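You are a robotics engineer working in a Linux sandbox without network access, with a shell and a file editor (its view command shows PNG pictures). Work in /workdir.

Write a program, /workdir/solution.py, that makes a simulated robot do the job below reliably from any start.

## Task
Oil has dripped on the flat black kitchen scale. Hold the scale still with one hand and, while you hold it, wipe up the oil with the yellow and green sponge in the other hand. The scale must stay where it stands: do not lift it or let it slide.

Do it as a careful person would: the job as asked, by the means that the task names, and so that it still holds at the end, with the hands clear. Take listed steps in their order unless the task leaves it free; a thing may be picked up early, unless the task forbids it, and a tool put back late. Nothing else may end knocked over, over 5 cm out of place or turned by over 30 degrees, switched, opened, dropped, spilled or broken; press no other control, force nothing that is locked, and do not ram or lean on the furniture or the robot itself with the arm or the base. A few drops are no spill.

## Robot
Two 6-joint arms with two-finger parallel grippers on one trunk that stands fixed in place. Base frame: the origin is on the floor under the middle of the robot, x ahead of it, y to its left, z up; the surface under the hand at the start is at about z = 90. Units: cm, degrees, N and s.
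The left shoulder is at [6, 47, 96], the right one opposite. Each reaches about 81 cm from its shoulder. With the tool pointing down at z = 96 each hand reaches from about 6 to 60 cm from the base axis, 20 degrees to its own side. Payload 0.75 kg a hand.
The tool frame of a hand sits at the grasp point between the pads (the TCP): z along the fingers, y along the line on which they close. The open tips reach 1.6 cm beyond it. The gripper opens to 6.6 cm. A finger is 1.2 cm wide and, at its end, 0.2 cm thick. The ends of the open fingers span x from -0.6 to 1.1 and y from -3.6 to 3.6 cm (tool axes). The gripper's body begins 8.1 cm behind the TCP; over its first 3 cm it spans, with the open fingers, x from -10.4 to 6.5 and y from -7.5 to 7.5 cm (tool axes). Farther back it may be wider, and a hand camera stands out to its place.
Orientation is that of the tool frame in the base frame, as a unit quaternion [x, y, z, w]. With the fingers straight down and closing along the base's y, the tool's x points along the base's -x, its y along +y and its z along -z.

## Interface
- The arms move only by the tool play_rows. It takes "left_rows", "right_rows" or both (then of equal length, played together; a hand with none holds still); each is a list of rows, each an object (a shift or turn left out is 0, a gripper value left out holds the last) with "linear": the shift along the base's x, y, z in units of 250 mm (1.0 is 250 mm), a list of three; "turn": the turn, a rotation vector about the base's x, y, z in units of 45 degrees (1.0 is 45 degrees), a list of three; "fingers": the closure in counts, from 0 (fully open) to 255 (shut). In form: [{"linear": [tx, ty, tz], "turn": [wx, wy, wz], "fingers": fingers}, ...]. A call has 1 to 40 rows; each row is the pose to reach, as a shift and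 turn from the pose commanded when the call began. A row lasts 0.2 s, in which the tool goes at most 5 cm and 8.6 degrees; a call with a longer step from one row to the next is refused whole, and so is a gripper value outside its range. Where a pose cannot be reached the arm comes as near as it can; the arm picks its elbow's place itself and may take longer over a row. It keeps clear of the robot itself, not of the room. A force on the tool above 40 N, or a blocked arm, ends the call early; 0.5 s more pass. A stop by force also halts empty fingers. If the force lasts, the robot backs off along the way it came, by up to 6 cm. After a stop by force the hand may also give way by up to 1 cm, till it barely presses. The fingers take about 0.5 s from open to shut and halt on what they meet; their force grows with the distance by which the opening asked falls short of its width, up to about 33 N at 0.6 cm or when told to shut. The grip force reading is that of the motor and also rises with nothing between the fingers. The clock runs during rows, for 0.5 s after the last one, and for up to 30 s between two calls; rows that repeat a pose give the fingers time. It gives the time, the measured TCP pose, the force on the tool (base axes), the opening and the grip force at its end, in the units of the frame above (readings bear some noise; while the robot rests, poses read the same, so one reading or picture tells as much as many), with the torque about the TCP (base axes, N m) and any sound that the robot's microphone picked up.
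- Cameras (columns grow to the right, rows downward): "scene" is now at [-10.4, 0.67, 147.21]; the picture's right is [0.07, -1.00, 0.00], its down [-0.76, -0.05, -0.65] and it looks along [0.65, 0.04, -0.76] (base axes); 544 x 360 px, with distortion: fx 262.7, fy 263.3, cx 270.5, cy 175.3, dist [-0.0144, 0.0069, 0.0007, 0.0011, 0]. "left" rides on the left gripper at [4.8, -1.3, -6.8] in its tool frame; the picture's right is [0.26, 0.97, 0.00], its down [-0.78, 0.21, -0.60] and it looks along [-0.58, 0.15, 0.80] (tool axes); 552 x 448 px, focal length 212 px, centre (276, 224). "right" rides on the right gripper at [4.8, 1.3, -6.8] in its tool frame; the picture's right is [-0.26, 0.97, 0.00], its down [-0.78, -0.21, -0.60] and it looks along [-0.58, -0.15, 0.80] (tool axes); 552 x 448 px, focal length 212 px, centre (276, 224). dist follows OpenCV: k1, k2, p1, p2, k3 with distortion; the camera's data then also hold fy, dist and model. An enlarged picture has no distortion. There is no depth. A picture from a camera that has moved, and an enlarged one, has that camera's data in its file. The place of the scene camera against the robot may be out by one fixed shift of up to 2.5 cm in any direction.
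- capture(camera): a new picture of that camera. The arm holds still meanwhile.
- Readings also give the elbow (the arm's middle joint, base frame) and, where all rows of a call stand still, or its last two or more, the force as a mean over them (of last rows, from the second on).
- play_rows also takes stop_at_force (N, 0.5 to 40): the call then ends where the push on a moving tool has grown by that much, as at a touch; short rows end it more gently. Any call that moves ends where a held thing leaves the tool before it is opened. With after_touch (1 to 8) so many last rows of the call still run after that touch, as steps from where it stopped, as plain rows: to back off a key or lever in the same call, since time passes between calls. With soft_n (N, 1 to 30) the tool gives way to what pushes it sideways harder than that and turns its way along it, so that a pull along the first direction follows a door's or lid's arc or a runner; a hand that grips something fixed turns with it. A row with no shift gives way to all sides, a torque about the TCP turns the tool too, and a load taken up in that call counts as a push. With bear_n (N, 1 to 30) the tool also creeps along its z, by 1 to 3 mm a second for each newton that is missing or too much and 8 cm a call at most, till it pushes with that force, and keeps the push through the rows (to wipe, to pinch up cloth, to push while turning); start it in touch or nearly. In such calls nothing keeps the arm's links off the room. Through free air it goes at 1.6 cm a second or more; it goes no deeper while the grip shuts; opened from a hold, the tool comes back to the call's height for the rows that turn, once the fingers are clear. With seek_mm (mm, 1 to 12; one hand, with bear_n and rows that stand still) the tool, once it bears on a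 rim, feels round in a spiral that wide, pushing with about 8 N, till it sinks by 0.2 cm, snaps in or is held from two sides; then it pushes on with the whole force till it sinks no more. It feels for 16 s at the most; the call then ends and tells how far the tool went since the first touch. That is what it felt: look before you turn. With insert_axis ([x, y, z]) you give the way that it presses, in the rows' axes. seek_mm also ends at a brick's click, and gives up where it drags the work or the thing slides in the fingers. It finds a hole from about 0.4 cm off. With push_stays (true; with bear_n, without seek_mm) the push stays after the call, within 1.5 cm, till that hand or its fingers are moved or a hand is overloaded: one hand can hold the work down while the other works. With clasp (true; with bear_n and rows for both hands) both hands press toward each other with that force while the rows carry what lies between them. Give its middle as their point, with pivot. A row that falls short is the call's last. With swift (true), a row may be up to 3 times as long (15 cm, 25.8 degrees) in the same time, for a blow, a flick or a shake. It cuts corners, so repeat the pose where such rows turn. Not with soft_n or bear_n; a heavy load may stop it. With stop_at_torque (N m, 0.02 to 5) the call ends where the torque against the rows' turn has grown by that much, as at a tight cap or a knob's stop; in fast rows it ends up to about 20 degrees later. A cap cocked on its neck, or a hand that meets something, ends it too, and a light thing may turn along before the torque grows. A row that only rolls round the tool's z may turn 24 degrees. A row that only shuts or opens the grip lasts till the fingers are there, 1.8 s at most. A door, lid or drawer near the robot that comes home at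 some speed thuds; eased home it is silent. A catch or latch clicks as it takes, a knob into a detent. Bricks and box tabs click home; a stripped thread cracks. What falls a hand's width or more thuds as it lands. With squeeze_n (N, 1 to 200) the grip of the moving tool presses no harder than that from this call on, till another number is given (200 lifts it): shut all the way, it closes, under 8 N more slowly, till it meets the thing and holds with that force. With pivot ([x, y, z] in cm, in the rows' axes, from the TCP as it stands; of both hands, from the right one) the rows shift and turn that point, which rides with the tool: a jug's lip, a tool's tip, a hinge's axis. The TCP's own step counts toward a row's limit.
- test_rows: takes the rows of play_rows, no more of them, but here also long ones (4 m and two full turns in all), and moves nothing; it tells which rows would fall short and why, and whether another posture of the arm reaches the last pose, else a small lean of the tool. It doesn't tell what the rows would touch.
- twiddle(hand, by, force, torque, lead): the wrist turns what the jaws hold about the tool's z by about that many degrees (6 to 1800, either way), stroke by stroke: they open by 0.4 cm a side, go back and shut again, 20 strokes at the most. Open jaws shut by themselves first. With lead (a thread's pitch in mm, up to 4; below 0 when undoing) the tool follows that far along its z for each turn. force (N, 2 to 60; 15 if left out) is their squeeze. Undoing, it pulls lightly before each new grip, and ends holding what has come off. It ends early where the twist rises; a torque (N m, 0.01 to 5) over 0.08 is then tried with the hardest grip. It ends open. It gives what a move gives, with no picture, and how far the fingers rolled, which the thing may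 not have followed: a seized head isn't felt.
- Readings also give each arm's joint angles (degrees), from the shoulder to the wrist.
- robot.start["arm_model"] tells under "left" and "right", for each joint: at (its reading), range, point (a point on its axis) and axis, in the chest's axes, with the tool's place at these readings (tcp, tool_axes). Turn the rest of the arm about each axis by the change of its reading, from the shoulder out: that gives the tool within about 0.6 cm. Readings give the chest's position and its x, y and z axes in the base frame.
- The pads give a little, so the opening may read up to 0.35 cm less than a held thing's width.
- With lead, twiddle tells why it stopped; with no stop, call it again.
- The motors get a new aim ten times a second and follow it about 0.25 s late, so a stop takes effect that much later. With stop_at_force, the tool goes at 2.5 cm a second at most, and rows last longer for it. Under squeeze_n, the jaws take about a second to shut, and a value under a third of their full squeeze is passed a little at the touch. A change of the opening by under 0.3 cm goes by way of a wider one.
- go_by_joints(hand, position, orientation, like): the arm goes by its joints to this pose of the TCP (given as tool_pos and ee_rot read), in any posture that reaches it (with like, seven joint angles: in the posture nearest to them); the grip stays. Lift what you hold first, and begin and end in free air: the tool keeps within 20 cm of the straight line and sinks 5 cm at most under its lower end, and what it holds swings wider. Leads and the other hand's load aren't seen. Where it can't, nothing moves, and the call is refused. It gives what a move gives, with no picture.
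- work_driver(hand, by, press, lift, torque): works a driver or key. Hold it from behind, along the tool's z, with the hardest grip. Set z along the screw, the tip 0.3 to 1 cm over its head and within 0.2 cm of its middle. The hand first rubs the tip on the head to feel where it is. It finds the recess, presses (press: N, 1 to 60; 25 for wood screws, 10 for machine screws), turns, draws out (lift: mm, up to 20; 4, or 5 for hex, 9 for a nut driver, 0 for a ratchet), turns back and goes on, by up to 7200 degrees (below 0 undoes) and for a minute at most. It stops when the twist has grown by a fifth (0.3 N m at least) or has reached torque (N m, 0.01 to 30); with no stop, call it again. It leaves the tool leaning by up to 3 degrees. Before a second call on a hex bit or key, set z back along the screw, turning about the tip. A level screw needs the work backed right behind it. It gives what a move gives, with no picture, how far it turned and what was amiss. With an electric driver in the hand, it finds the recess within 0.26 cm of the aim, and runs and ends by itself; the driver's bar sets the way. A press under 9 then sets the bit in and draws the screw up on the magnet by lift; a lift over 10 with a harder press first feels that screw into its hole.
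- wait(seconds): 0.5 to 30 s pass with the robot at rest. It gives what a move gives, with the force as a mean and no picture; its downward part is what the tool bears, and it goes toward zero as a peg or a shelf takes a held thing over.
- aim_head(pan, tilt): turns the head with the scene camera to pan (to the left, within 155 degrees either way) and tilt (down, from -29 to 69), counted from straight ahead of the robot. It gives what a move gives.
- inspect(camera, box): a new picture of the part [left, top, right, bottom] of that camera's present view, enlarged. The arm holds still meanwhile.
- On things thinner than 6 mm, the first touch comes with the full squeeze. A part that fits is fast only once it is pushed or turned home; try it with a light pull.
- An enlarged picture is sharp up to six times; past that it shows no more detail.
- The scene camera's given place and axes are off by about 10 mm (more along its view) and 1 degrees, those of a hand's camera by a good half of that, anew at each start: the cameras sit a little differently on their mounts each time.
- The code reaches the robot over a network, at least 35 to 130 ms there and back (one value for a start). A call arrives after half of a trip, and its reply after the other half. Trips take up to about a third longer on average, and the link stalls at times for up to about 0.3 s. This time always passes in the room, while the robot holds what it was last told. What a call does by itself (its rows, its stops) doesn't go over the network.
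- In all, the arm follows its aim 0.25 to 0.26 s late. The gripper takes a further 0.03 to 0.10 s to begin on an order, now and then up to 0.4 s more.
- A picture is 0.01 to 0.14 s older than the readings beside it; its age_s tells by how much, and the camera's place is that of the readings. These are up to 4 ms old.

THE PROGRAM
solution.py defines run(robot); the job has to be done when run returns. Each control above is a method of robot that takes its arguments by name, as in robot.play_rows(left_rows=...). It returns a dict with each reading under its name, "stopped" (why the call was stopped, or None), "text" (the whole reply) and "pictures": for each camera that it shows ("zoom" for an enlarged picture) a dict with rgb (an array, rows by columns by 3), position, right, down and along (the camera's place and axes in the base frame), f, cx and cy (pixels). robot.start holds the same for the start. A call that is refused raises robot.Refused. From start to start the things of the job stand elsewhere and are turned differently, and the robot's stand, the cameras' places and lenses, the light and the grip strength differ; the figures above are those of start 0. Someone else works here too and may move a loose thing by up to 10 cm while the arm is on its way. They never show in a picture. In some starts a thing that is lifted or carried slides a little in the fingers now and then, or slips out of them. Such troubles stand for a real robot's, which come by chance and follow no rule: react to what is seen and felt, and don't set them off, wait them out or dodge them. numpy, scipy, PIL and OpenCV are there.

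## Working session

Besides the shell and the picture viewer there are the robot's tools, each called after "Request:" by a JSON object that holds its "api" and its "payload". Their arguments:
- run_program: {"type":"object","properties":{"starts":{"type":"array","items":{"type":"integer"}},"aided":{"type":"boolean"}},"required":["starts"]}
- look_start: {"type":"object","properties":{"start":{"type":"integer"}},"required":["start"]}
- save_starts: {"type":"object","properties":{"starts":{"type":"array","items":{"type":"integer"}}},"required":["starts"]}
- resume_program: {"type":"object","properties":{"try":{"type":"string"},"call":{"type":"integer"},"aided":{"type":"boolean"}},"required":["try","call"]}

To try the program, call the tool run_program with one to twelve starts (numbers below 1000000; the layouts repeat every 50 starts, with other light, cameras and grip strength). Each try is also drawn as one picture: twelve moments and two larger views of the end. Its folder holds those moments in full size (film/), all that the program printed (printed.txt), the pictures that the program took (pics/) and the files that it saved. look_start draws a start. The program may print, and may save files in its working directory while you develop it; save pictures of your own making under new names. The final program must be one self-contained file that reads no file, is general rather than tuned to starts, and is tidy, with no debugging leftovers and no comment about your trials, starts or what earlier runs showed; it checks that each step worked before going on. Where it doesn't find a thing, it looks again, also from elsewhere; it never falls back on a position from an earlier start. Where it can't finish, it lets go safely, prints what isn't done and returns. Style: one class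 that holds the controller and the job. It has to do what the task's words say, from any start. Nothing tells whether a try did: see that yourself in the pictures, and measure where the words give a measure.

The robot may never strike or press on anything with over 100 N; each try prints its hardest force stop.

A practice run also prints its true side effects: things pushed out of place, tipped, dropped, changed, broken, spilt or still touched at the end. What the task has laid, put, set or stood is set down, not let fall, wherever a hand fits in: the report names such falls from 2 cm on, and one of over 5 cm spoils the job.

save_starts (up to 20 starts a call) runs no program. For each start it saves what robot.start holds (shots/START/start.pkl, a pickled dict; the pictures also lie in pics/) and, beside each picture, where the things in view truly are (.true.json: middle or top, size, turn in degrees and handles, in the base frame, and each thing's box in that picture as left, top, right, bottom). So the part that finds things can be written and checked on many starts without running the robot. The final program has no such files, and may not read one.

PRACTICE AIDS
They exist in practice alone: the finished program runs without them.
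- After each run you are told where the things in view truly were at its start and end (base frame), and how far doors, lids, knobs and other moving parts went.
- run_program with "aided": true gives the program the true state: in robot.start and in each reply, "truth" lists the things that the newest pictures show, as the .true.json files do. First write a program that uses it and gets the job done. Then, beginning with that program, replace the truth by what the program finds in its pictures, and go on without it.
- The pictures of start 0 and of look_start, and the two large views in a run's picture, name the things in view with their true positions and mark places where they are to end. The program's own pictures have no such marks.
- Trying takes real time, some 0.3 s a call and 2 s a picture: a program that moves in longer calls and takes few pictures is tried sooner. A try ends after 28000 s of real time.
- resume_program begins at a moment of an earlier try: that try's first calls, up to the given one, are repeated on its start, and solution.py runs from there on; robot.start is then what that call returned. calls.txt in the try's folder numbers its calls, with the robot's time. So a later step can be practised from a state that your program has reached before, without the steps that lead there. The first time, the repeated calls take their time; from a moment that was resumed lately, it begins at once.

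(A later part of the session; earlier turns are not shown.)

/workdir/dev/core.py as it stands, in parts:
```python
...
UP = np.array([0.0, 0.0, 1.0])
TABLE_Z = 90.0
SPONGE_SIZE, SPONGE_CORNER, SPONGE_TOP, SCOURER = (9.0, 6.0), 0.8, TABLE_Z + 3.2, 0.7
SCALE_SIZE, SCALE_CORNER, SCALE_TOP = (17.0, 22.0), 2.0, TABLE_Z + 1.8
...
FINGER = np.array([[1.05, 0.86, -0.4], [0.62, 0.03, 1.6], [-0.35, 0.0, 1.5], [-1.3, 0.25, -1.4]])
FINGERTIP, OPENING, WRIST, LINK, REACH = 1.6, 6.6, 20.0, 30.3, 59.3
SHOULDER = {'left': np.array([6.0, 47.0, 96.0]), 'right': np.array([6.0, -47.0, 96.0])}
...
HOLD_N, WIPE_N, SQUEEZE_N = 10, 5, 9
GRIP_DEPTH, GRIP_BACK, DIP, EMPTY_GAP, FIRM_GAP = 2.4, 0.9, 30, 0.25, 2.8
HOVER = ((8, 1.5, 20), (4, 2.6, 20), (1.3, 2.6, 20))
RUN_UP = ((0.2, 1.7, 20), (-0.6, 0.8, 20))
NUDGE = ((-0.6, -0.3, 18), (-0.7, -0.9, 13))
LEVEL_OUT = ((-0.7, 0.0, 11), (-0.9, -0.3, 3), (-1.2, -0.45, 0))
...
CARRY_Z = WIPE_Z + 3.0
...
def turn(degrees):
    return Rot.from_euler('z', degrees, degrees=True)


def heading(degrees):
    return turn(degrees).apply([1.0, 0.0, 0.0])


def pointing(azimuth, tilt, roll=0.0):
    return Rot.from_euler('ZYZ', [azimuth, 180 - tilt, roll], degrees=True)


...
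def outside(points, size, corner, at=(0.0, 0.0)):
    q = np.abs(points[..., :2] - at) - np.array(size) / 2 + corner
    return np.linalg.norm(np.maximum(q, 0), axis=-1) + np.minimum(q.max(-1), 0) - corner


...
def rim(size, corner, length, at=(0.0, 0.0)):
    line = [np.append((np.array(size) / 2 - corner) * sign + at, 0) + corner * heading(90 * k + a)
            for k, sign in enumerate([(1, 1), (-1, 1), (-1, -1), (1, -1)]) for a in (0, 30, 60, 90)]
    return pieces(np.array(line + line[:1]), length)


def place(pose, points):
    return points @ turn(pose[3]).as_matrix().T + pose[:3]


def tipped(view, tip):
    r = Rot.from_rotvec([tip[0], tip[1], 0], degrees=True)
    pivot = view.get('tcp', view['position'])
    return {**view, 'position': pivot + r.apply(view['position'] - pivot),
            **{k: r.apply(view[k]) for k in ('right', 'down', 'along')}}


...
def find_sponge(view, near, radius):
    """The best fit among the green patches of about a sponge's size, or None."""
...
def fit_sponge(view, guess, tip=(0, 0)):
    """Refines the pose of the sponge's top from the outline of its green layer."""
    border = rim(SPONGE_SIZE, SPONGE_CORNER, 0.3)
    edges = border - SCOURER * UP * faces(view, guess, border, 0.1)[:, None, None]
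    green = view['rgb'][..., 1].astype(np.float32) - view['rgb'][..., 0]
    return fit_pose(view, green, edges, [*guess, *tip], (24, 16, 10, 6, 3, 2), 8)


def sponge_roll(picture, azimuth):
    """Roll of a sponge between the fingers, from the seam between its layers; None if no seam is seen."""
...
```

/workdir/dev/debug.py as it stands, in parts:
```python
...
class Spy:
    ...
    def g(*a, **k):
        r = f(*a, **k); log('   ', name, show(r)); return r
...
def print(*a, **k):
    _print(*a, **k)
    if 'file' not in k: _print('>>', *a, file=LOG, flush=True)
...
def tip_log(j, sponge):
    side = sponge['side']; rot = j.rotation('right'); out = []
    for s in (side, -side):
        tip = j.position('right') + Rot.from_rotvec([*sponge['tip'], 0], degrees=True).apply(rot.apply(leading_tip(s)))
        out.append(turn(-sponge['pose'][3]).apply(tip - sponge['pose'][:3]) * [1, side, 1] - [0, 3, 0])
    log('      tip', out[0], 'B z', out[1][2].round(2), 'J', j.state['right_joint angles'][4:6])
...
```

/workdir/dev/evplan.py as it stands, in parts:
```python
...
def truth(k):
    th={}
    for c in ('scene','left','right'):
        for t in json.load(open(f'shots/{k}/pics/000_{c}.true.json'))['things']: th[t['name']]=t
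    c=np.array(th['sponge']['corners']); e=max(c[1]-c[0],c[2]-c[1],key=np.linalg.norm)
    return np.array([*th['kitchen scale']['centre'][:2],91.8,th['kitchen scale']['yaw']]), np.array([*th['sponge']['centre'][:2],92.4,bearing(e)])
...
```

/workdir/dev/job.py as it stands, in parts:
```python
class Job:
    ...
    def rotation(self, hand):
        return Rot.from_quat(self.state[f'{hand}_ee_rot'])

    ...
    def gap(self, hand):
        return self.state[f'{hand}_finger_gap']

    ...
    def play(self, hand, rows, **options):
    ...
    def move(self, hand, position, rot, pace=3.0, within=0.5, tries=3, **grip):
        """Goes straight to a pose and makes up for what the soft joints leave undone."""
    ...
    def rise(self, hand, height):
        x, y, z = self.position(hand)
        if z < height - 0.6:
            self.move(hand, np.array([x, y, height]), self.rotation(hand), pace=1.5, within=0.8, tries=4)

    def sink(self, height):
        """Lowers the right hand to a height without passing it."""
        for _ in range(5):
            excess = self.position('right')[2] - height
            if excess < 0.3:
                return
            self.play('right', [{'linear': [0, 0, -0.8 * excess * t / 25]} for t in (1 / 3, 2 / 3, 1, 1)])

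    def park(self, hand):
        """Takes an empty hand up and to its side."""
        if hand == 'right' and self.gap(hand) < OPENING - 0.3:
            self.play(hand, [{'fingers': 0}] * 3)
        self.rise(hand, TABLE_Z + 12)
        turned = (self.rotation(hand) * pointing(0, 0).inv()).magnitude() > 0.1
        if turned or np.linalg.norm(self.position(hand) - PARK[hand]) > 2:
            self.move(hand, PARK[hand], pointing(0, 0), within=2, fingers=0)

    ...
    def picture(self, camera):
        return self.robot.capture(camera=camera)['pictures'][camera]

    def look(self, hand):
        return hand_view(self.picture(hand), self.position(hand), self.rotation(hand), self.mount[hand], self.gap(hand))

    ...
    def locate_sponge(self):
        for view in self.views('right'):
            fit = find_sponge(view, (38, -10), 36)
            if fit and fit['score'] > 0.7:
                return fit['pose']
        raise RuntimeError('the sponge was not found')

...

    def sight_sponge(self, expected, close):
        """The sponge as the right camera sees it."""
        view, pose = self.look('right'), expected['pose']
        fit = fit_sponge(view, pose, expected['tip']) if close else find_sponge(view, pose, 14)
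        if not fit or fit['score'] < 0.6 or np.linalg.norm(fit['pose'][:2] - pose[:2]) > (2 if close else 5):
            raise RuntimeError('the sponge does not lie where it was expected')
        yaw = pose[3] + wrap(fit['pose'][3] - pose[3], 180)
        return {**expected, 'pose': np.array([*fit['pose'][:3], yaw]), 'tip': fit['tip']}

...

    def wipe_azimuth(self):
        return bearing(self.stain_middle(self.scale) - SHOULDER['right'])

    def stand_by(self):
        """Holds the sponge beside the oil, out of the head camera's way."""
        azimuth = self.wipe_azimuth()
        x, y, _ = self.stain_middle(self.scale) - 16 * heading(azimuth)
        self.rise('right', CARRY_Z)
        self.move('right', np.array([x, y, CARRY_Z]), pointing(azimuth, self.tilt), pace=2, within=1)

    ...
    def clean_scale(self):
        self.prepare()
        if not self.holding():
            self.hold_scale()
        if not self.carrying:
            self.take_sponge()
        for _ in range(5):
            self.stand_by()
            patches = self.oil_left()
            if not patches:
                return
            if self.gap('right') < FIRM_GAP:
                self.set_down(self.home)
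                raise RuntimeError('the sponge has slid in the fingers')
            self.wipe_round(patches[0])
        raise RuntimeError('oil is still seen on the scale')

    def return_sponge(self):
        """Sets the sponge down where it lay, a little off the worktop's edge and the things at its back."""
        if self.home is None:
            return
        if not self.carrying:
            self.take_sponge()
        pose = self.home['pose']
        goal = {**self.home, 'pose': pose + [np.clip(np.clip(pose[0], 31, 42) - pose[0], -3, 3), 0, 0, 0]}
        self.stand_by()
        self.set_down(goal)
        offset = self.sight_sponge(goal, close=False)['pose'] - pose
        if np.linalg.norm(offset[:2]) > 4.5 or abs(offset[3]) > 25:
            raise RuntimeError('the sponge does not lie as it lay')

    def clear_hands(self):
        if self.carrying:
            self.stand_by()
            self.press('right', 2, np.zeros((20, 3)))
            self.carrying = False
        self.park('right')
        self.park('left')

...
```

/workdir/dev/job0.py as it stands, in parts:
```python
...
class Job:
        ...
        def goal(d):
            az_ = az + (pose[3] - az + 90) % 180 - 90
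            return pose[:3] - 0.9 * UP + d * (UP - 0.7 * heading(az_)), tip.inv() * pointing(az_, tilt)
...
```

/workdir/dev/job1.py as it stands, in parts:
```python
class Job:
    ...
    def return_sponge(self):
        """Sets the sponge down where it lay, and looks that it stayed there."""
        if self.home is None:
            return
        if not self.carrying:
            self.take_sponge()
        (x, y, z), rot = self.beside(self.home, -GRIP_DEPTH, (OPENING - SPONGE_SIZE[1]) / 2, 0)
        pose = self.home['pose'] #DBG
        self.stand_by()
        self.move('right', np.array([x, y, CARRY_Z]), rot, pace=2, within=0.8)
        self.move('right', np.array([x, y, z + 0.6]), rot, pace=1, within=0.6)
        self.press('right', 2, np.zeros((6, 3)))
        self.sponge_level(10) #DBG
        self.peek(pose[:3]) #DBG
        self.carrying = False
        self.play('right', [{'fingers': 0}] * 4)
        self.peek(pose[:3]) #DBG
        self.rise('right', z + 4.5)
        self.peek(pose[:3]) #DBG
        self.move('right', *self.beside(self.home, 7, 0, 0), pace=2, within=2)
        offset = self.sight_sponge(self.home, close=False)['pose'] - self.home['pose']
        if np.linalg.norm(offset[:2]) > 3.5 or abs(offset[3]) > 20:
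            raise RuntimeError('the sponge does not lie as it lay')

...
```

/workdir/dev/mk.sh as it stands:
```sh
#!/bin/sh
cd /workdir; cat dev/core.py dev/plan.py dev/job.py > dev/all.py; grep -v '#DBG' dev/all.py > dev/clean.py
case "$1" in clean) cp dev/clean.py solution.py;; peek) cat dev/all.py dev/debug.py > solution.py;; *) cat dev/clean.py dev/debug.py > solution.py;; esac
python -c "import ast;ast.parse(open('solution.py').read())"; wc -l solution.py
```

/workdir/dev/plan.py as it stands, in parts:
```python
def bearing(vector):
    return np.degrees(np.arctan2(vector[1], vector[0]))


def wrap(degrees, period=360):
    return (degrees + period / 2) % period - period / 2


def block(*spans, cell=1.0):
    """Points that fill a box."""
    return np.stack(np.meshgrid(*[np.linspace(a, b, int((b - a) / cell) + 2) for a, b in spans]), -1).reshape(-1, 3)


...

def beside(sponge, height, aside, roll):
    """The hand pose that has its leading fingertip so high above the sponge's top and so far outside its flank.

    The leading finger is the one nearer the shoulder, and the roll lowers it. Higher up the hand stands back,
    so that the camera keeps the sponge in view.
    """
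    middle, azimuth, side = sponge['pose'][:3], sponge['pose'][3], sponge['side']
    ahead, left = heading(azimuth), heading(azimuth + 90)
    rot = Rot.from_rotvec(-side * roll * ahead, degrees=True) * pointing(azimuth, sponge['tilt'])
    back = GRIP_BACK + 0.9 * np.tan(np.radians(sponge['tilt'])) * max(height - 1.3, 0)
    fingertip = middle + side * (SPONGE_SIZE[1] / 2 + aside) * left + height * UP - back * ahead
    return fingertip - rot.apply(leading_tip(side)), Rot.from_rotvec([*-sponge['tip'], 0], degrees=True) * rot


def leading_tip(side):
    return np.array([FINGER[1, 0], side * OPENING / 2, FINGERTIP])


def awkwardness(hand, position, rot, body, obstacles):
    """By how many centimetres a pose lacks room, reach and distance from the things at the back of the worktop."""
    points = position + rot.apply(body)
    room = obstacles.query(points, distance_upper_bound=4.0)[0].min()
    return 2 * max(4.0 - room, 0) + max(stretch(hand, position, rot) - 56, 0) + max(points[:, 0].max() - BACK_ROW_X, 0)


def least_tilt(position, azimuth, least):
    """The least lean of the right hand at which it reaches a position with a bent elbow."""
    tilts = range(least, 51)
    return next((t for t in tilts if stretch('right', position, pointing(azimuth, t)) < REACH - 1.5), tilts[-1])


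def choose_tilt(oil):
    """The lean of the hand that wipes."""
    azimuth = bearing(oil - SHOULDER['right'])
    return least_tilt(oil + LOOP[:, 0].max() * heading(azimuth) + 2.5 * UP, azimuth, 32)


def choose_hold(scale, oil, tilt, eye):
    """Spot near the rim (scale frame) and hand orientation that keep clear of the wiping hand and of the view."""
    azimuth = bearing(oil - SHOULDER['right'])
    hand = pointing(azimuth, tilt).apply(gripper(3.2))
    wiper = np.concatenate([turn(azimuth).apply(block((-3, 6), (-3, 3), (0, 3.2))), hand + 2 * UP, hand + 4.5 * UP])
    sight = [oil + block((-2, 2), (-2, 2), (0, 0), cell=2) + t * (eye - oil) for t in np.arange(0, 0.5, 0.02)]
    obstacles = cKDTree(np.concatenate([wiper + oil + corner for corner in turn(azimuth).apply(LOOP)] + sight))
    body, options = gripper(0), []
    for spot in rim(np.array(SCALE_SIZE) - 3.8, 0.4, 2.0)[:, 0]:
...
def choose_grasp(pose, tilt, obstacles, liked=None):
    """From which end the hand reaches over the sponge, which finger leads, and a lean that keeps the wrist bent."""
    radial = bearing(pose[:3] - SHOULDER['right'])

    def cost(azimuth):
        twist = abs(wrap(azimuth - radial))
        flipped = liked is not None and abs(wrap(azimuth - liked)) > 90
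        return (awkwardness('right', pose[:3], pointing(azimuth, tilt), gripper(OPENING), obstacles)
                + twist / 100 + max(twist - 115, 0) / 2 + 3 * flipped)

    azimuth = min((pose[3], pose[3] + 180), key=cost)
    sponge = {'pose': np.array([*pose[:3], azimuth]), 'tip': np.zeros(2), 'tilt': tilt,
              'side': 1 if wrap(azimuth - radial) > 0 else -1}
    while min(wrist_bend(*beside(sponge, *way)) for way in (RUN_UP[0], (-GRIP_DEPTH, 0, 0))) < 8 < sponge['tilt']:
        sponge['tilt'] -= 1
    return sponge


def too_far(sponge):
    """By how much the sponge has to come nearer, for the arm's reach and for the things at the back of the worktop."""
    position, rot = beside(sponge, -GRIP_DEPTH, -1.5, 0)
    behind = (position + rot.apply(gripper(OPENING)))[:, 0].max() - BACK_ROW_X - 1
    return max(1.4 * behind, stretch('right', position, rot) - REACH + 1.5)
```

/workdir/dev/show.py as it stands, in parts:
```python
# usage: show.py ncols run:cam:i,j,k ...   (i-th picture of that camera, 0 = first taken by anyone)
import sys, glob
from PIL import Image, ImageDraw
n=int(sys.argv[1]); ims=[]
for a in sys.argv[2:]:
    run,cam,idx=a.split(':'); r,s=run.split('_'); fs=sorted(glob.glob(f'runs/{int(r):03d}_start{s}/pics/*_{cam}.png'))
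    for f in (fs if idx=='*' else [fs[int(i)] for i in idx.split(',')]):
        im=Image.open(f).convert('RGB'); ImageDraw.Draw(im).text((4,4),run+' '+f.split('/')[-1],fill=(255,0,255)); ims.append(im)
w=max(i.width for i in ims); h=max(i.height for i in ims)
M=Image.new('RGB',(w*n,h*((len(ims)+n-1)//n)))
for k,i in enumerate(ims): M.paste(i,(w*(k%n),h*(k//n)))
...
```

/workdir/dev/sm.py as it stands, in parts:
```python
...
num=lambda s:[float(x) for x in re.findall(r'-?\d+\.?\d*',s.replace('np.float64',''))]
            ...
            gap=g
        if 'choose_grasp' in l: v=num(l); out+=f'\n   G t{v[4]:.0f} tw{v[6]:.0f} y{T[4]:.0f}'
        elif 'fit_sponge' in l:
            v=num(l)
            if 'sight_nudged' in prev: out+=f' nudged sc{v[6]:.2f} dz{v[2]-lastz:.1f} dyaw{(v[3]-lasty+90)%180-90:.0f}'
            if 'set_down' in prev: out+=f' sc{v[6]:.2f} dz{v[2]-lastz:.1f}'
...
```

```bash
cd /workdir; python - <<'E'
p=open('dev/plan.py').read()
a=p.index("def beside("); b=p.index("def awkwardness")
p=p[:a]+'''def leading_tip(side):
    return np.array([FINGER[1, 0], side * OPENING / 2, FINGERTIP])


def beside(sponge, height, aside, roll):
    """The hand pose that has its leading fingertip so high above the sponge's top and so far outside its flank.

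    The leading finger is the one nearer the shoulder, and the roll lowers it. Higher up the hand stands back,
    so that the camera keeps the sponge in view.
    """
    middle, azimuth, side = sponge['pose'][:3], sponge['pose'][3], sponge['side']
    ahead, left = heading(azimuth), heading(azimuth + 90)
    rot = Rot.from_rotvec(-side * roll * ahead, degrees=True) * pointing(azimuth, sponge['tilt'])
    back = GRIP_BACK + 0.9 * np.tan(np.radians(sponge['tilt'])) * max(height - 1.3, 0)
    fingertip = middle + side * (SPONGE_SIZE[1] / 2 + aside) * left + height * UP - back * ahead
    return fingertip - rot.apply(leading_tip(side)), rot


def drift(sponge, rot):
    """How far a hand that is tipped at its wrist strays as it turns from where it saw the sponge to this attitude."""
    swing = WRIST * (rot.apply(UP) - sponge['axis'])
    return tipping(sponge['tip']).apply(swing) - swing


def aimed(sponge, position, rot):
    """The pose to ask for, so that the hand truly stands so beside the sponge."""
    asked = tipping(sponge['tip']).inv() * rot
    return position - drift(sponge, asked), asked


'''+p[b:]
p=p.replace("'tip': np.zeros(2), 'tilt': tilt,\n              'side'","'tip': np.zeros(2), 'axis': -UP,\n              'tilt': tilt, 'side'")
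open('dev/plan.py','w').write(p)

c=open('dev/core.py').read()
c=c.replace('''def tipped(view, tip):
    r = Rot.from_rotvec([tip[0], tip[1], 0], degrees=True)
''','''def tipping(tip):
    return Rot.from_rotvec([tip[0], tip[1], 0], degrees=True)


def tipped(view, tip):
    r = tipping(tip)
''')
open('dev/core.py','w').write(c)

j=open('dev/job.py').read()
a=j.index("    def sight_sponge"); b=j.index("    def wipe_azimuth")
j=j[:a]+'''    def sighted(self, sponge, fit):
        """The sponge, brought up to date with a fit from the hand's present pose."""
        yaw = sponge['pose'][3] + wrap(fit['pose'][3] - sponge['pose'][3], 180)
        return {**sponge, 'pose': np.array([*fit['pose'][:3], yaw]), 'tip': fit['tip'],
                'axis': self.rotation('right').apply(UP)}

    def search_sponge(self, sponge):
        """Finds the sponge with the right camera, near where it should lie."""
        fit = find_sponge(self.look('right'), sponge['pose'], 14)
        if not fit or fit['score'] < 0.6 or np.linalg.norm((fit['pose'] - sponge['pose'])[:2]) > 5:
            raise RuntimeError('the sponge does not lie where it was expected')
        return self.sighted(sponge, fit)

    def follow_sponge(self, sponge):
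        """Looks at the sponge from close by; None unless it lies flat and very nearly as expected."""
        expected = sponge['pose'] - [*drift(sponge, self.rotation('right')), 0]
        fit = fit_sponge(self.look('right'), expected, sponge['tip'])
        if fit['score'] < 0.65 or np.any(np.abs(fit['pose'] - expected) > [2.5, 2.5, 1.2, 25]):
            return None
        return self.sighted(sponge, fit)

    def tip_height(self, sponge):
        """How high the leading fingertip is above the sponge's top."""
        rot = self.rotation('right')
        finger = (tipping(sponge['tip']) * rot).apply(leading_tip(sponge['side']))
        return (self.position('right') + drift(sponge, rot) + finger - sponge['pose'][:3])[2]

    def move_beside(self, sponge, way, **options):
        self.move('right', *aimed(sponge, *beside(sponge, *way)), **options)

    def edge_in(self, sponge, ways):
        """Takes the leading fingertip along in short steps, never upward: that would tip the sponge."""
        for height, aside, roll in ways:
            self.move_beside(sponge, (min(height, self.tip_height(sponge)), aside, roll), pace=0.3, tries=1)
            self.tip_log(sponge) #DBG

    def sink(self, sponge, height):
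        """Lowers the leading fingertip to a height above the sponge's top, without passing it."""
        for _ in range(5):
            excess = self.tip_height(sponge) - height
            if excess < 0.3:
                return
            self.play('right', [{'linear': [0, 0, -0.8 * excess * t / 25]} for t in (1 / 3, 2 / 3, 1, 1)])

    def draw_near(self, sponge, distance):
        """Hooks two fingertips behind the sponge's far side and slides it toward the robot."""
        middle, yaw = sponge['pose'][:3], sponge['pose'][3]
        quarters = round((bearing(middle - SHOULDER['right']) / 2 - yaw) / 90)
        azimuth, half = yaw + 90 * quarters, SPONGE_SIZE[quarters % 2] / 2
        out = heading(azimuth)
        rot = pointing(azimuth, least_tilt(middle + (half + 2) * out + 4 * UP, azimuth, 28))
        self.move('right', middle + 6 * UP, rot, within=1, fingers=150)
        edge = self.search_sponge(sponge)['pose'][:3] + half * out - FINGERTIP * rot.apply(UP)
        for beyond, height in ((2.8, 3), (2.8, 1), (2, -0.6), (1.5, -1.2), (1.6 - distance / 2, -1.4),
                               (1.6 - distance, -1.6), (3 - distance, -1), (3.5 - distance, 4)):
            self.move('right', edge + beyond * out + height * UP, rot, pace=0.7, tries=1)

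    def approach_sponge(self):
        """Brings the open hand over the sponge, after drawing it nearer if it lies too far back."""
        scale = place(self.scale, block(*[(-side / 2, side / 2) for side in SCALE_SIZE], (0, 0)))
        obstacles = cKDTree(np.concatenate([scale, self.left_body]))
        for _ in range(3):
            self.park('right')
            sponge = choose_grasp(self.locate_sponge(), self.tilt, obstacles, self.held_azimuth)
            self.move_beside(sponge, HOVER[0], within=1.5)
            sponge = self.search_sponge(sponge)
            self.home = self.home or sponge
            if too_far(sponge) <= 0:
                return sponge
            self.draw_near(sponge, min(too_far(sponge) + 1.5, 6))
        raise RuntimeError('the sponge lies too far back')

    def take_sponge(self):
        """Pinches the sponge across its width and lifts it a little.

        The fingers open barely wider than the sponge, so one comes down beside it first and nudges it along,
        which leaves all the room to the other. The slanting run-up takes the slack out of the joints.
        """
        sponge = self.approach_sponge()
        for way in HOVER[1:]:
            self.move_beside(sponge, way, pace=1.2, within=0.6, tries=2)
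            sponge = self.follow_sponge(sponge)
            if sponge is None:
                raise RuntimeError('the sponge has moved')
        self.tip_log(sponge) #DBG
        self.edge_in(sponge, RUN_UP)
        self.sink(sponge, RUN_UP[-1][0])
        self.edge_in(sponge, NUDGE)
        sponge = self.follow_sponge(nudged(sponge))
        if sponge is None:
            raise RuntimeError('the sponge does not lie flat by the finger')
        self.tip_log(sponge) #DBG
        self.edge_in(sponge, LEVEL_OUT)
        self.sink(sponge, -GRIP_DEPTH - 0.15)
        self.tip_log(sponge) #DBG
        self.play('right', [{'fingers': 255}] * 3, squeeze_n=SQUEEZE_N)
        if self.gap('right') < EMPTY_GAP:
            raise RuntimeError('the fingers closed on nothing')
        self.carrying = True
        self.rise('right', max(CARRY_Z, self.position('right')[2] + 4))
        roll = sponge_roll(self.picture('right'), self.azimuth())
        if roll is None or abs(roll) > 25 or not FIRM_GAP < self.gap('right') < 5.8:
            self.set_down(sponge)
            raise RuntimeError('the sponge did not sit well in the fingers')

    def set_down(self, sponge):
        """Stands the sponge on its front edge and opens: it sinks back flat, clear of the fingers it clings to."""
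        azimuth = sponge['pose'][3]
        position, rot = beside(sponge, -GRIP_DEPTH, (OPENING - SPONGE_SIZE[1]) / 2, 0)
        self.move('right', *aimed(sponge, position + 4 * UP, rot), pace=2, within=1.5)
        edge = sponge['pose'][:3] + SPONGE_SIZE[0] / 2 * heading(azimuth) - (SPONGE_TOP - TABLE_Z) * UP
        dip = Rot.from_rotvec(DIP * heading(azimuth + 90), degrees=True)
        position, rot = edge + dip.apply(position - edge), dip * rot
        self.move('right', *aimed(sponge, position + 2.2 * UP, rot), pace=2, within=1)
        self.move('right', *aimed(sponge, position + 0.3 * UP, rot), pace=0.8, tries=1)
        self.sink(sponge, (position + rot.apply(leading_tip(sponge['side'])) - sponge['pose'][:3])[2])
        self.carrying = False
        self.play('right', [{'fingers': 0}] * 4)
        for _ in range(2):
            if self.follow_sponge(sponge):
                break
            self.play('right', [{'fingers': 255}] * 3)
            self.play('right', [{'fingers': 0}] * 4)
        self.rise('right', position[2] + 4)

'''+j[b:]
a=j.index("    def sink(self, height)"); b=j.index("    def park(")
j=j[:a]+j[b:]
j=j.replace("""                return fit['pose']
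        raise RuntimeError('the sponge was not found')""","""                return np.array([*fit['pose'][:2], SPONGE_TOP, fit['pose'][3]])
        raise RuntimeError('the sponge was not found')""")
a=j.index("        pose = self.home['pose']\n"); b=j.index("    def clear_hands")
j=j[:a]+'''        goal = resting_place(self.home)
        self.stand_by()
        self.set_down(goal)
        offset = self.search_sponge(goal)['pose'] - goal['pose']
        if np.linalg.norm(offset[:2]) > 3 or abs(offset[3]) > 25:
            raise RuntimeError('the sponge does not lie as it lay')

'''+j[b:]
j=j.replace("self.set_down(self.home)","self.set_down(resting_place(self.home))")
j=j.replace('''        """Sets the sponge down where it lay, a little off the worktop's edge and the things at its back."""''','''        """Sets the sponge down where it lay, and looks that it stayed there."""''')
open('dev/job.py','w').write(j)
p=open('dev/plan.py').read()
p+='''

def nudged(sponge):
    """Where the finger's push will have left the sponge, which it also turns a little."""
    shift = np.array([*(-0.7 * heading(sponge['pose'][3] + 90)), 4])
    return {**sponge, 'pose': sponge['pose'] + sponge['side'] * shift}


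def resting_place(sponge):
    """The sponge's place, kept off the worktop's edge and off the things at its back."""
    return {**sponge, 'pose': np.array([np.clip(sponge['pose'][0], 30, 44), *sponge['pose'][1:]])}
'''
open('dev/plan.py','w').write(p)
d=open('dev/debug.py').read()
d=d.replace("tip = j.position('right') + Rot.from","tip = j.position('right') + drift(sponge, rot) + Rot.from")
open('dev/debug.py','w').write(d)
s=open('dev/sm.py').read()
s=s.replace("if 'sight_nudged' in prev:","if 'follow_sponge<take' in prev: nf+=1\n            if 'follow_sponge<take' in prev and nf==3:").replace("v=num(l); out+=f'\\n   G","nf=0; v=num(l); out+=f'\\n   G")
open('dev/sm.py','w').write(s)
E
dev/mk.sh peek; cat > dev/evgap.py <<'E'
exec(open('dev/evplan.py').read().split("if __name__")[0])
o=[]
for k in range(40):
    sc,sp=truth(k); g=[]
    for p in (sp,resting_place({'pose':sp})['pose']):
        pts=place(p,rim(SPONGE_SIZE,.8,.5)[:,0]); g.append(outside(turn(-sc[3]).apply(pts-sc[:3]),SCALE_SIZE,2).min())
    o.append((round(g[1],1),round(g[0],1),k))
print(np.array(sorted(o)[:6]).tolist())
E
python dev/evgap.py
```

```text
861 solution.py
[[1.7, 1.7, 24.0], [2.7, 2.7, 7.0], [2.7, 2.7, 13.0], [3.3, 3.3, 4.0], [3.4, 3.4, 3.0], [4.3, 4.3, 1.0]]
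```

Request:
{"api": "run_program", "payload": {"starts": [50,74,53,54,56,58,59,60,62,64,67,68], "aided": true}}

```text
start 50: the program ran to its end; ended at 122 s after 80 calls; force stops 0; side effects: none; picture: runs/021_start50/film.png
truly, at the start (base frame, cm): sponge middle [47.0, -7.9, 91.6]; kitchen scale middle [43.0, 10.0, 90.9], turned -90.0 degrees; kitchen scale tare button middle [34.4, 4.5, 91.9], slid to -0.0 (shut 0.0, open 0.2); jug of lye solution middle [64.0, 35.0, 97.2], turned 110.0 degrees
truly, at the end (base frame, cm): sponge middle [44.2, -8.0, 91.6]; kitchen scale middle [43.1, 9.9, 90.9], turned -90.0 degrees; kitchen scale tare button middle [34.5, 4.4, 91.9], slid to -0.0 (shut 0.0, open 0.2); splash goggles middle [56.6, 54.1, 91.9], turned -87.0 degrees; jug of lye solution middle [64.0, 35.0, 97.2], turned 110.0 degrees; cordless stick blender middle [67.5, -33.5, 108.5], turned -90.0 degrees
truly, parts that move: kitchen scale tare button slides from 0 (shut) to 2 (open) mm: -0 at the start, -0 to -0 on the way, -0 at the end
Done: wiping up the oil.
Done: putting the sponge back.
Done: taking the hands away.

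start 74: the program ran to its end; ended at 122 s after 80 calls; force stops 0; side effects: none; picture: runs/021_start74/film.png
truly, at the start (base frame, cm): sponge middle [44.9, -10.0, 91.6]; kitchen scale middle [43.0, 5.0, 90.9], turned -90.0 degrees; kitchen scale tare button middle [34.4, -0.5, 91.9], slid to -0.0 (shut 0.0, open 0.2); jug of lye solution middle [64.0, 30.0, 97.2], turned 110.0 degrees
truly, at the end (base frame, cm): sponge middle [43.8, -9.4, 91.6]; kitchen scale middle [43.1, 4.9, 90.9], turned -90.0 degrees; splash goggles middle [56.6, 49.1, 91.9], turned -87.0 degrees; kitchen scale tare button middle [34.6, -0.6, 91.9], slid to -0.0 (shut 0.0, open 0.2); cordless stick blender middle [67.5, -38.5, 108.5], turned -90.0 degrees; jug of lye solution middle [64.0, 30.0, 97.2], turned 110.0 degrees; saucepan of soap batter middle [68.5, -31.5, 96.3], turned -90.0 degrees
truly, parts that move: kitchen scale tare button slides from 0 (shut) to 2 (open) mm: -0 at the start, -0 to -0 on the way, -0 at the end
Done: wiping up the oil.
Done: putting the sponge back.
Done: taking the hands away.

start 53: the program ran to its end; ended at 90 s after 66 calls; force stops 0; side effects: none; picture: runs/021_start53/film.png
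truly, at the start (base frame, cm): sponge middle [30.5, -15.8, 91.6]; kitchen scale middle [43.0, 0.0, 90.9], turned -90.0 degrees; kitchen scale tare button middle [34.4, -5.5, 91.9], slid to -0.0 (shut 0.0, open 0.2); cordless stick blender middle [67.5, -43.5, 108.5], turned -90.0 degrees; saucepan of soap batter middle [68.5, -36.4, 96.3], turned -90.0 degrees; jug of lye solution middle [64.0, 25.0, 97.2], turned 110.0 degrees
truly, at the end (base frame, cm): sponge middle [30.0, -15.2, 91.6]; kitchen scale middle [43.1, 0.0, 90.9], turned -90.0 degrees; splash goggles middle [56.6, 44.1, 91.9], turned -87.0 degrees; cordless stick blender middle [67.5, -43.5, 108.5], turned -90.0 degrees; jug of lye solution middle [64.0, 25.0, 97.2], turned 110.0 degrees; kitchen scale tare button middle [34.5, -5.6, 91.9], slid to -0.0 (shut 0.0, open 0.2); lid middle [68.0, 49.0, 113.3], turned -70.0 degrees; saucepan of soap batter middle [68.5, -36.4, 96.3], turned -90.0 degrees; bottle of olive oil middle [68.0, 49.0, 101.9], turned -70.0 degrees
truly, parts that move: kitchen scale tare button slides from 0 (shut) to 2 (open) mm: -0 at the start, -0 to -0 on the way, -0 at the end
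Done: wiping up the oil.
Done: putting the sponge back.
Done: taking the hands away.

start 54: the program ran to its end; ended at 87 s after 64 calls; force stops 0; side effects: none; picture: runs/021_start54/film.png
truly, at the start (base frame, cm): sponge middle [34.5, -13.1, 91.6]; kitchen scale middle [43.6, 4.4, 90.9], turned -85.0 degrees; kitchen scale tare button middle [35.5, -1.9, 91.9], slid to -0.0 (shut 0.0, open 0.2); jug of lye solution middle [64.0, 30.0, 97.2], turned 110.0 degrees; cordless stick blender middle [67.5, -38.5, 108.5], turned -90.0 degrees; splash goggles middle [56.6, 49.1, 91.9], turned -87.0 degrees
truly, at the end (base frame, cm): sponge middle [34.2, -13.0, 91.6]; kitchen scale middle [43.6, 4.4, 90.9], turned -85.0 degrees; splash goggles middle [56.6, 49.1, 91.9], turned -87.0 degrees; jug of lye solution middle [64.0, 30.0, 97.2], turned 110.0 degrees; cordless stick blender middle [67.5, -38.5, 108.5], turned -90.0 degrees; kitchen scale tare button middle [35.6, -1.9, 91.9], slid to -0.0 (shut 0.0, open 0.2)
truly, parts that move: kitchen scale tare button slides from 0 (shut) to 2 (open) mm: -0 at the start, -0 to -0 on the way, -0 at the end
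Done: wiping up the oil.
Done: putting the sponge back.
Done: taking the hands away.

start 56: the program ran to its end; ended at 91 s after 66 calls; force stops 0; side effects: none; picture: runs/021_start56/film.png
truly, at the start (base frame, cm): sponge middle [33.4, -15.6, 91.6]; kitchen scale middle [41.6, 4.5, 90.9], turned -17.0 degrees; kitchen scale tare button middle [44.4, -5.3, 91.9], slid to -0.0 (shut 0.0, open 0.2); jug of lye solution middle [64.0, 30.0, 97.2], turned 110.0 degrees
truly, at the end (base frame, cm): sponge middle [33.5, -18.1, 91.6]; kitchen scale middle [41.6, 4.4, 90.9], turned -17.0 degrees; splash goggles middle [56.6, 49.1, 91.9], turned -87.0 degrees; jug of lye solution middle [64.0, 30.0, 97.2], turned 110.0 degrees; cordless stick blender middle [67.5, -38.5, 108.5], turned -90.0 degrees; kitchen scale tare button middle [44.4, -5.4, 91.9], slid to -0.0 (shut 0.0, open 0.2); saucepan of soap batter middle [68.5, -31.5, 96.3], turned -90.0 degrees
truly, parts that move: kitchen scale tare button slides from 0 (shut) to 2 (open) mm: -0 at the start, -0 to -0 on the way, -0 at the end
Done: wiping up the oil.
Done: putting the sponge back.
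Done: taking the hands away.

start 58: the program ran to its end; ended at 94 s after 64 calls; force stops 0; side effects: none; picture: runs/021_start58/film.png
truly, at the start (base frame, cm): sponge middle [37.6, -24.1, 91.6]; kitchen scale middle [44.5, 0.1, 90.9], turned -121.0 degrees; kitchen scale tare button middle [34.3, -0.2, 91.9], slid to -0.0 (shut 0.0, open 0.2); jug of lye solution middle [64.0, 25.0, 97.2], turned 110.0 degrees
truly, at the end (base frame, cm): sponge middle [37.4, -23.9, 91.6]; kitchen scale middle [44.5, 0.0, 90.9], turned -121.0 degrees; splash goggles middle [56.6, 44.1, 91.9], turned -87.0 degrees; kitchen scale tare button middle [34.3, -0.3, 91.9], slid to -0.0 (shut 0.0, open 0.2); cordless stick blender middle [67.5, -43.5, 108.5], turned -90.0 degrees; jug of lye solution middle [64.0, 25.0, 97.2], turned 110.0 degrees; lid middle [68.0, 49.0, 113.3], turned -70.0 degrees; saucepan of soap batter middle [68.5, -36.5, 96.3], turned -90.0 degrees; bottle of olive oil middle [68.0, 49.0, 101.9], turned -70.0 degrees
truly, parts that move: kitchen scale tare button slides from 0 (shut) to 2 (open) mm: -0 at the start, -0 to -0 on the way, -0 at the end
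Done: wiping up the oil.
Done: putting the sponge back.
Done: taking the hands away.

start 59: the program ran to its end; ended at 89 s after 64 calls; force stops 0; side effects: none; picture: runs/021_start59/film.png
truly, at the start (base frame, cm): sponge middle [29.0, -17.4, 91.6]; kitchen scale middle [43.0, 5.0, 90.9], turned -90.0 degrees; kitchen scale tare button middle [34.4, -0.5, 91.9], slid to -0.0 (shut 0.0, open 0.2); jug of lye solution middle [64.0, 30.0, 97.2], turned 110.0 degrees
truly, at the end (base frame, cm): sponge middle [30.5, -17.0, 91.6]; kitchen scale middle [43.1, 4.9, 90.9], turned -90.0 degrees; splash goggles middle [56.6, 49.1, 91.9], turned -87.0 degrees; jug of lye solution middle [64.0, 30.0, 97.2], turned 110.0 degrees; cordless stick blender middle [67.5, -38.5, 108.5], turned -90.0 degrees; kitchen scale tare button middle [34.5, -0.6, 91.9], slid to -0.0 (shut 0.0, open 0.2); lid middle [68.0, 54.0, 113.3], turned -70.0 degrees; saucepan of soap batter middle [68.5, -31.5, 96.3], turned -90.0 degrees
truly, parts that move: kitchen scale tare button slides from 0 (shut) to 2 (open) mm: -0 at the start, -0 to -0 on the way, -0 at the end
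Done: wiping up the oil.
Done: putting the sponge back.
Done: taking the hands away.

start 60: the program ran to its end; ended at 92 s after 65 calls; force stops 0; side effects: none; picture: runs/021_start60/film.png
truly, at the start (base frame, cm): sponge middle [39.8, -15.8, 91.6]; kitchen scale middle [48.0, 5.0, 90.9], turned -90.0 degrees; kitchen scale tare button middle [39.4, -0.5, 91.9], slid to -0.0 (shut 0.0, open 0.2)
truly, at the end (base frame, cm): sponge middle [39.6, -15.3, 91.6]; kitchen scale middle [48.1, 4.9, 90.9], turned -90.0 degrees; kitchen scale tare button middle [39.5, -0.6, 91.9], slid to -0.0 (shut 0.0, open 0.2); splash goggles middle [61.6, 49.1, 91.9], turned -87.0 degrees; jug of lye solution middle [69.0, 30.0, 97.2], turned 110.0 degrees; cordless stick blender middle [72.5, -38.5, 108.5], turned -90.0 degrees
truly, parts that move: kitchen scale tare button slides from 0 (shut) to 2 (open) mm: -0 at the start, -0 to -0 on the way, -0 at the end
Done: wiping up the oil.
Done: putting the sponge back.
Done: taking the hands away.

start 62: the program ran to its end; ended at 97 s after 67 calls; force stops 0; side effects: none; picture: runs/021_start62/film.png
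truly, at the start (base frame, cm): sponge middle [38.5, -13.3, 91.6]; kitchen scale middle [43.8, 5.3, 90.9], turned 86.0 degrees; kitchen scale tare button middle [52.7, 10.2, 91.9], slid to -0.0 (shut 0.0, open 0.2); cordless stick blender middle [67.5, -38.5, 108.5], turned -90.0 degrees; jug of lye solution middle [64.0, 30.0, 97.2], turned 110.0 degrees; saucepan of soap batter middle [68.5, -31.4, 96.3], turned -90.0 degrees
truly, at the end (base frame, cm): sponge middle [38.7, -12.8, 91.6]; kitchen scale middle [43.9, 5.3, 90.9], turned 86.0 degrees; splash goggles middle [56.6, 49.1, 91.9], turned -87.0 degrees; kitchen scale tare button middle [52.8, 10.2, 91.9], slid to -0.0 (shut 0.0, open 0.2); jug of lye solution middle [64.0, 30.0, 97.2], turned 110.0 degrees; cordless stick blender middle [67.5, -38.5, 108.5], turned -90.0 degrees; saucepan of soap batter middle [68.5, -31.4, 96.3], turned -90.0 degrees
truly, parts that move: kitchen scale tare button slides from 0 (shut) to 2 (open) mm: -0 at the start, -0 to -0 on the way, -0 at the end
Done: wiping up the oil.
Done: putting the sponge back.
Done: taking the hands away.

start 64: the program ran to its end; ended at 93 s after 63 calls; force stops 0; side effects: none; picture: runs/021_start64/film.png
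truly, at the start (base frame, cm): sponge middle [29.5, -15.4, 91.6]; kitchen scale middle [44.2, 8.9, 90.9], turned -72.0 degrees; kitchen scale tare button middle [37.7, 1.0, 91.9], slid to -0.0 (shut 0.0, open 0.2)
truly, at the end (base frame, cm): sponge middle [31.3, -15.8, 91.6]; kitchen scale middle [44.3, 8.9, 90.9], turned -72.0 degrees; kitchen scale tare button middle [37.8, 0.9, 91.9], slid to -0.0 (shut 0.0, open 0.2); jug of lye solution middle [64.0, 35.0, 97.2], turned 110.0 degrees; splash goggles middle [56.6, 54.1, 91.9], turned -87.0 degrees; cordless stick blender middle [67.5, -33.5, 108.5], turned -90.0 degrees
truly, parts that move: kitchen scale tare button slides from 0 (shut) to 2 (open) mm: -0 at the start, -0 to -0 on the way, -0 at the end
Done: wiping up the oil.
Done: putting the sponge back.
Done: taking the hands away.

start 67: the program ran to its end; ended at 87 s after 64 calls; force stops 0; side effects: none; picture: runs/021_start67/film.png
truly, at the start (base frame, cm): sponge middle [39.9, -27.4, 91.6]; kitchen scale middle [44.2, 5.0, 90.9], turned 65.0 degrees; kitchen scale tare button middle [54.3, 6.4, 91.9], slid to -0.0 (shut 0.0, open 0.2); cordless stick blender middle [67.5, -38.5, 108.5], turned -90.0 degrees; jug of lye solution middle [64.0, 30.0, 97.2], turned 110.0 degrees
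truly, at the end (base frame, cm): sponge middle [39.9, -27.3, 91.6]; kitchen scale middle [44.2, 4.9, 90.9], turned 65.0 degrees; splash goggles middle [56.6, 49.1, 91.9], turned -87.0 degrees; jug of lye solution middle [64.0, 30.0, 97.2], turned 110.0 degrees; cordless stick blender middle [67.5, -38.5, 108.5], turned -90.0 degrees; kitchen scale tare button middle [54.4, 6.4, 91.9], slid to -0.0 (shut 0.0, open 0.2)
truly, parts that move: kitchen scale tare button slides from 0 (shut) to 2 (open) mm: -0 at the start, -0 to -0 on the way, -0 at the end
Done: wiping up the oil.
Done: putting the sponge back.
Done: taking the hands away.

start 68: the program ran to its end; ended at 85 s after 64 calls; force stops 0; side effects: none; picture: runs/021_start68/film.png
truly, at the start (base frame, cm): sponge middle [30.8, -23.0, 91.6]; kitchen scale middle [42.9, 1.3, 90.9], turned -9.0 degrees; kitchen scale tare button middle [47.1, -8.0, 91.9], slid to -0.0 (shut 0.0, open 0.2); cordless stick blender middle [67.5, -43.5, 108.5], turned -90.0 degrees; saucepan of soap batter middle [68.5, -36.5, 96.3], turned -90.0 degrees; jug of lye solution middle [64.0, 25.0, 97.2], turned 110.0 degrees
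truly, at the end (base frame, cm): sponge middle [31.2, -23.4, 91.6]; kitchen scale middle [42.9, 1.2, 90.9], turned -9.0 degrees; splash goggles middle [56.6, 44.1, 91.9], turned -87.0 degrees; jug of lye solution middle [64.0, 25.0, 97.2], turned 110.0 degrees; cordless stick blender middle [67.5, -43.5, 108.5], turned -90.0 degrees; kitchen scale tare button middle [47.1, -8.1, 91.9], slid to -0.0 (shut 0.0, open 0.2); lid middle [68.0, 49.0, 113.3], turned -70.0 degrees; bottle of olive oil middle [68.0, 49.0, 101.9], turned -70.0 degrees; saucepan of soap batter middle [68.5, -36.5, 96.3], turned -90.0 degrees
truly, parts that move: kitchen scale tare button slides from 0 (shut) to 2 (open) mm: -0 at the start, -0 to -0 on the way, -0 at the end
Done: wiping up the oil.
Done: putting the sponge back.
Done: taking the hands away.
```

```bash
cd /workdir; python dev/sm.py 21; A=""; for s in 50 74 53 54 56 58 59 60 62 64 67 68; do A="$A 21_$s:zoom:-1"; done; python dev/show.py 4 $A
```

```text
50: oil[19.05]
   G t38 tw57 y-79
   G t38 tw52 y-80 nudged sc0.97 dz0.0 dyaw4 roll -1.7 gap 4.46 c96.0 y-74 oil[19.25, 0.2] oil[] g4.03 | rel c93.9 t97.5 ->91.6,93.2 y-80 sc0.99 dz0.2
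53: oil[19.17]
   G t32 tw14 y67 nudged sc0.97 dz0.2 dyaw-1 roll 3.57 gap 4.3 c95.3 y66 oil[18.74] oil[0.66] g4.3 | rel c94.6 t98.1 ->91.6,93.2 y54 sc1.00 dz-0.2
54: oil[20.86]
   G t32 tw16 y67 nudged sc0.95 dz-0.3 dyaw-1 roll 2.33 gap 3.61 c96.3 y64 oil[21.21, 0.08] oil[] g3.59 | rel c94.2 t97.8 ->91.6,93.2 y62 sc0.99 dz0.2
56: oil[19.08]
   G t32 tw-60 y-11 nudged sc0.97 dz-0.0 dyaw-3 roll 0.08 gap 3.93 c95.5 y-15 oil[18.84] oil[] g3.93 | rel c94.0 t97.6 ->92.8,95.5 y-9 sc0.99 dz1.3
58: oil[19.47]
   G t32 tw61 y-86 nudged sc0.97 dz-0.1 dyaw3 roll -0.1 gap 4.14 c95.7 y-81 oil[18.99] oil[] g4.14 | rel c94.4 t98.1 ->91.6,93.2 y-83 sc0.95 dz0.3
59: oil[19.43]
   G t32 tw-55 y-3 roll 5.12 gap 3.54 c95.6 y-10 oil[18.23, 1.31] oil[1.51] g3.17 | rel c94.0 t97.6 ->91.6,93.2 y-8 sc1.00 dz-0.1
60: oil[19.12]
   G t33 tw44 y-90 nudged sc0.97 dz-0.1 dyaw3 roll -0.6 gap 4.44 c96.4 y-85 oil[19.21] oil[] g4.06 | rel c94.2 t97.7 ->91.6,93.2 y-86 sc1.00 dz0.3
62: oil[18.91]
   G t32 tw25 y74 nudged sc0.96 dz-0.1 dyaw-1 roll -0.4 gap 4.11 c95.6 y73 oil[18.87] oil[] g4.11 | rel c94.2 t97.8 ->93.9,97.9 y65 sc0.27 dz1.0 | rel c93.7 t97.3 ->91.6,93.2 y71 sc0.99 dz-0.1
64: oil[20.21]
   G t37 tw-30 y25 nudged sc0.97 dz-0.2 dyaw-5 roll 4.40 gap 4.29 c96.1 y19 oil[20.1] oil[] g4.29 | rel c94.7 t98.4 ->91.6,93.2 y40 sc1.00 dz0.4
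67: oil[19.62]
   G t32 tw-7 y23 nudged sc1.00 dz-0.2 dyaw-6 roll 2.79 gap 4.38 c96.2 y17 oil[19.53] oil[] g4.38 | rel c94.9 t98.6 ->91.6,93.2 y22 sc1.00 dz0.3
68: oil[19.61]
   G t32 tw-42 y1 nudged sc0.97 dz-0.0 dyaw-4 roll 3.42 gap 4.29 c95.7 y-4 oil[18.59] oil[0.18, 0.11] g4.29 | rel c94.7 t98.3 ->91.6,93.2 y-4 sc1.00 dz0.2
74: oil[19.73]
   G t32 tw55 y-79
   G t32 tw53 y-78 nudged sc0.97 dz0.2 dyaw4 roll 1.92 gap 4.29 c95.1 y-72 oil[19.59] oil[0.1] g4.24 | rel c93.8 t97.5 ->91.6,93.2 y-80 sc0.99 dz-0.6
```

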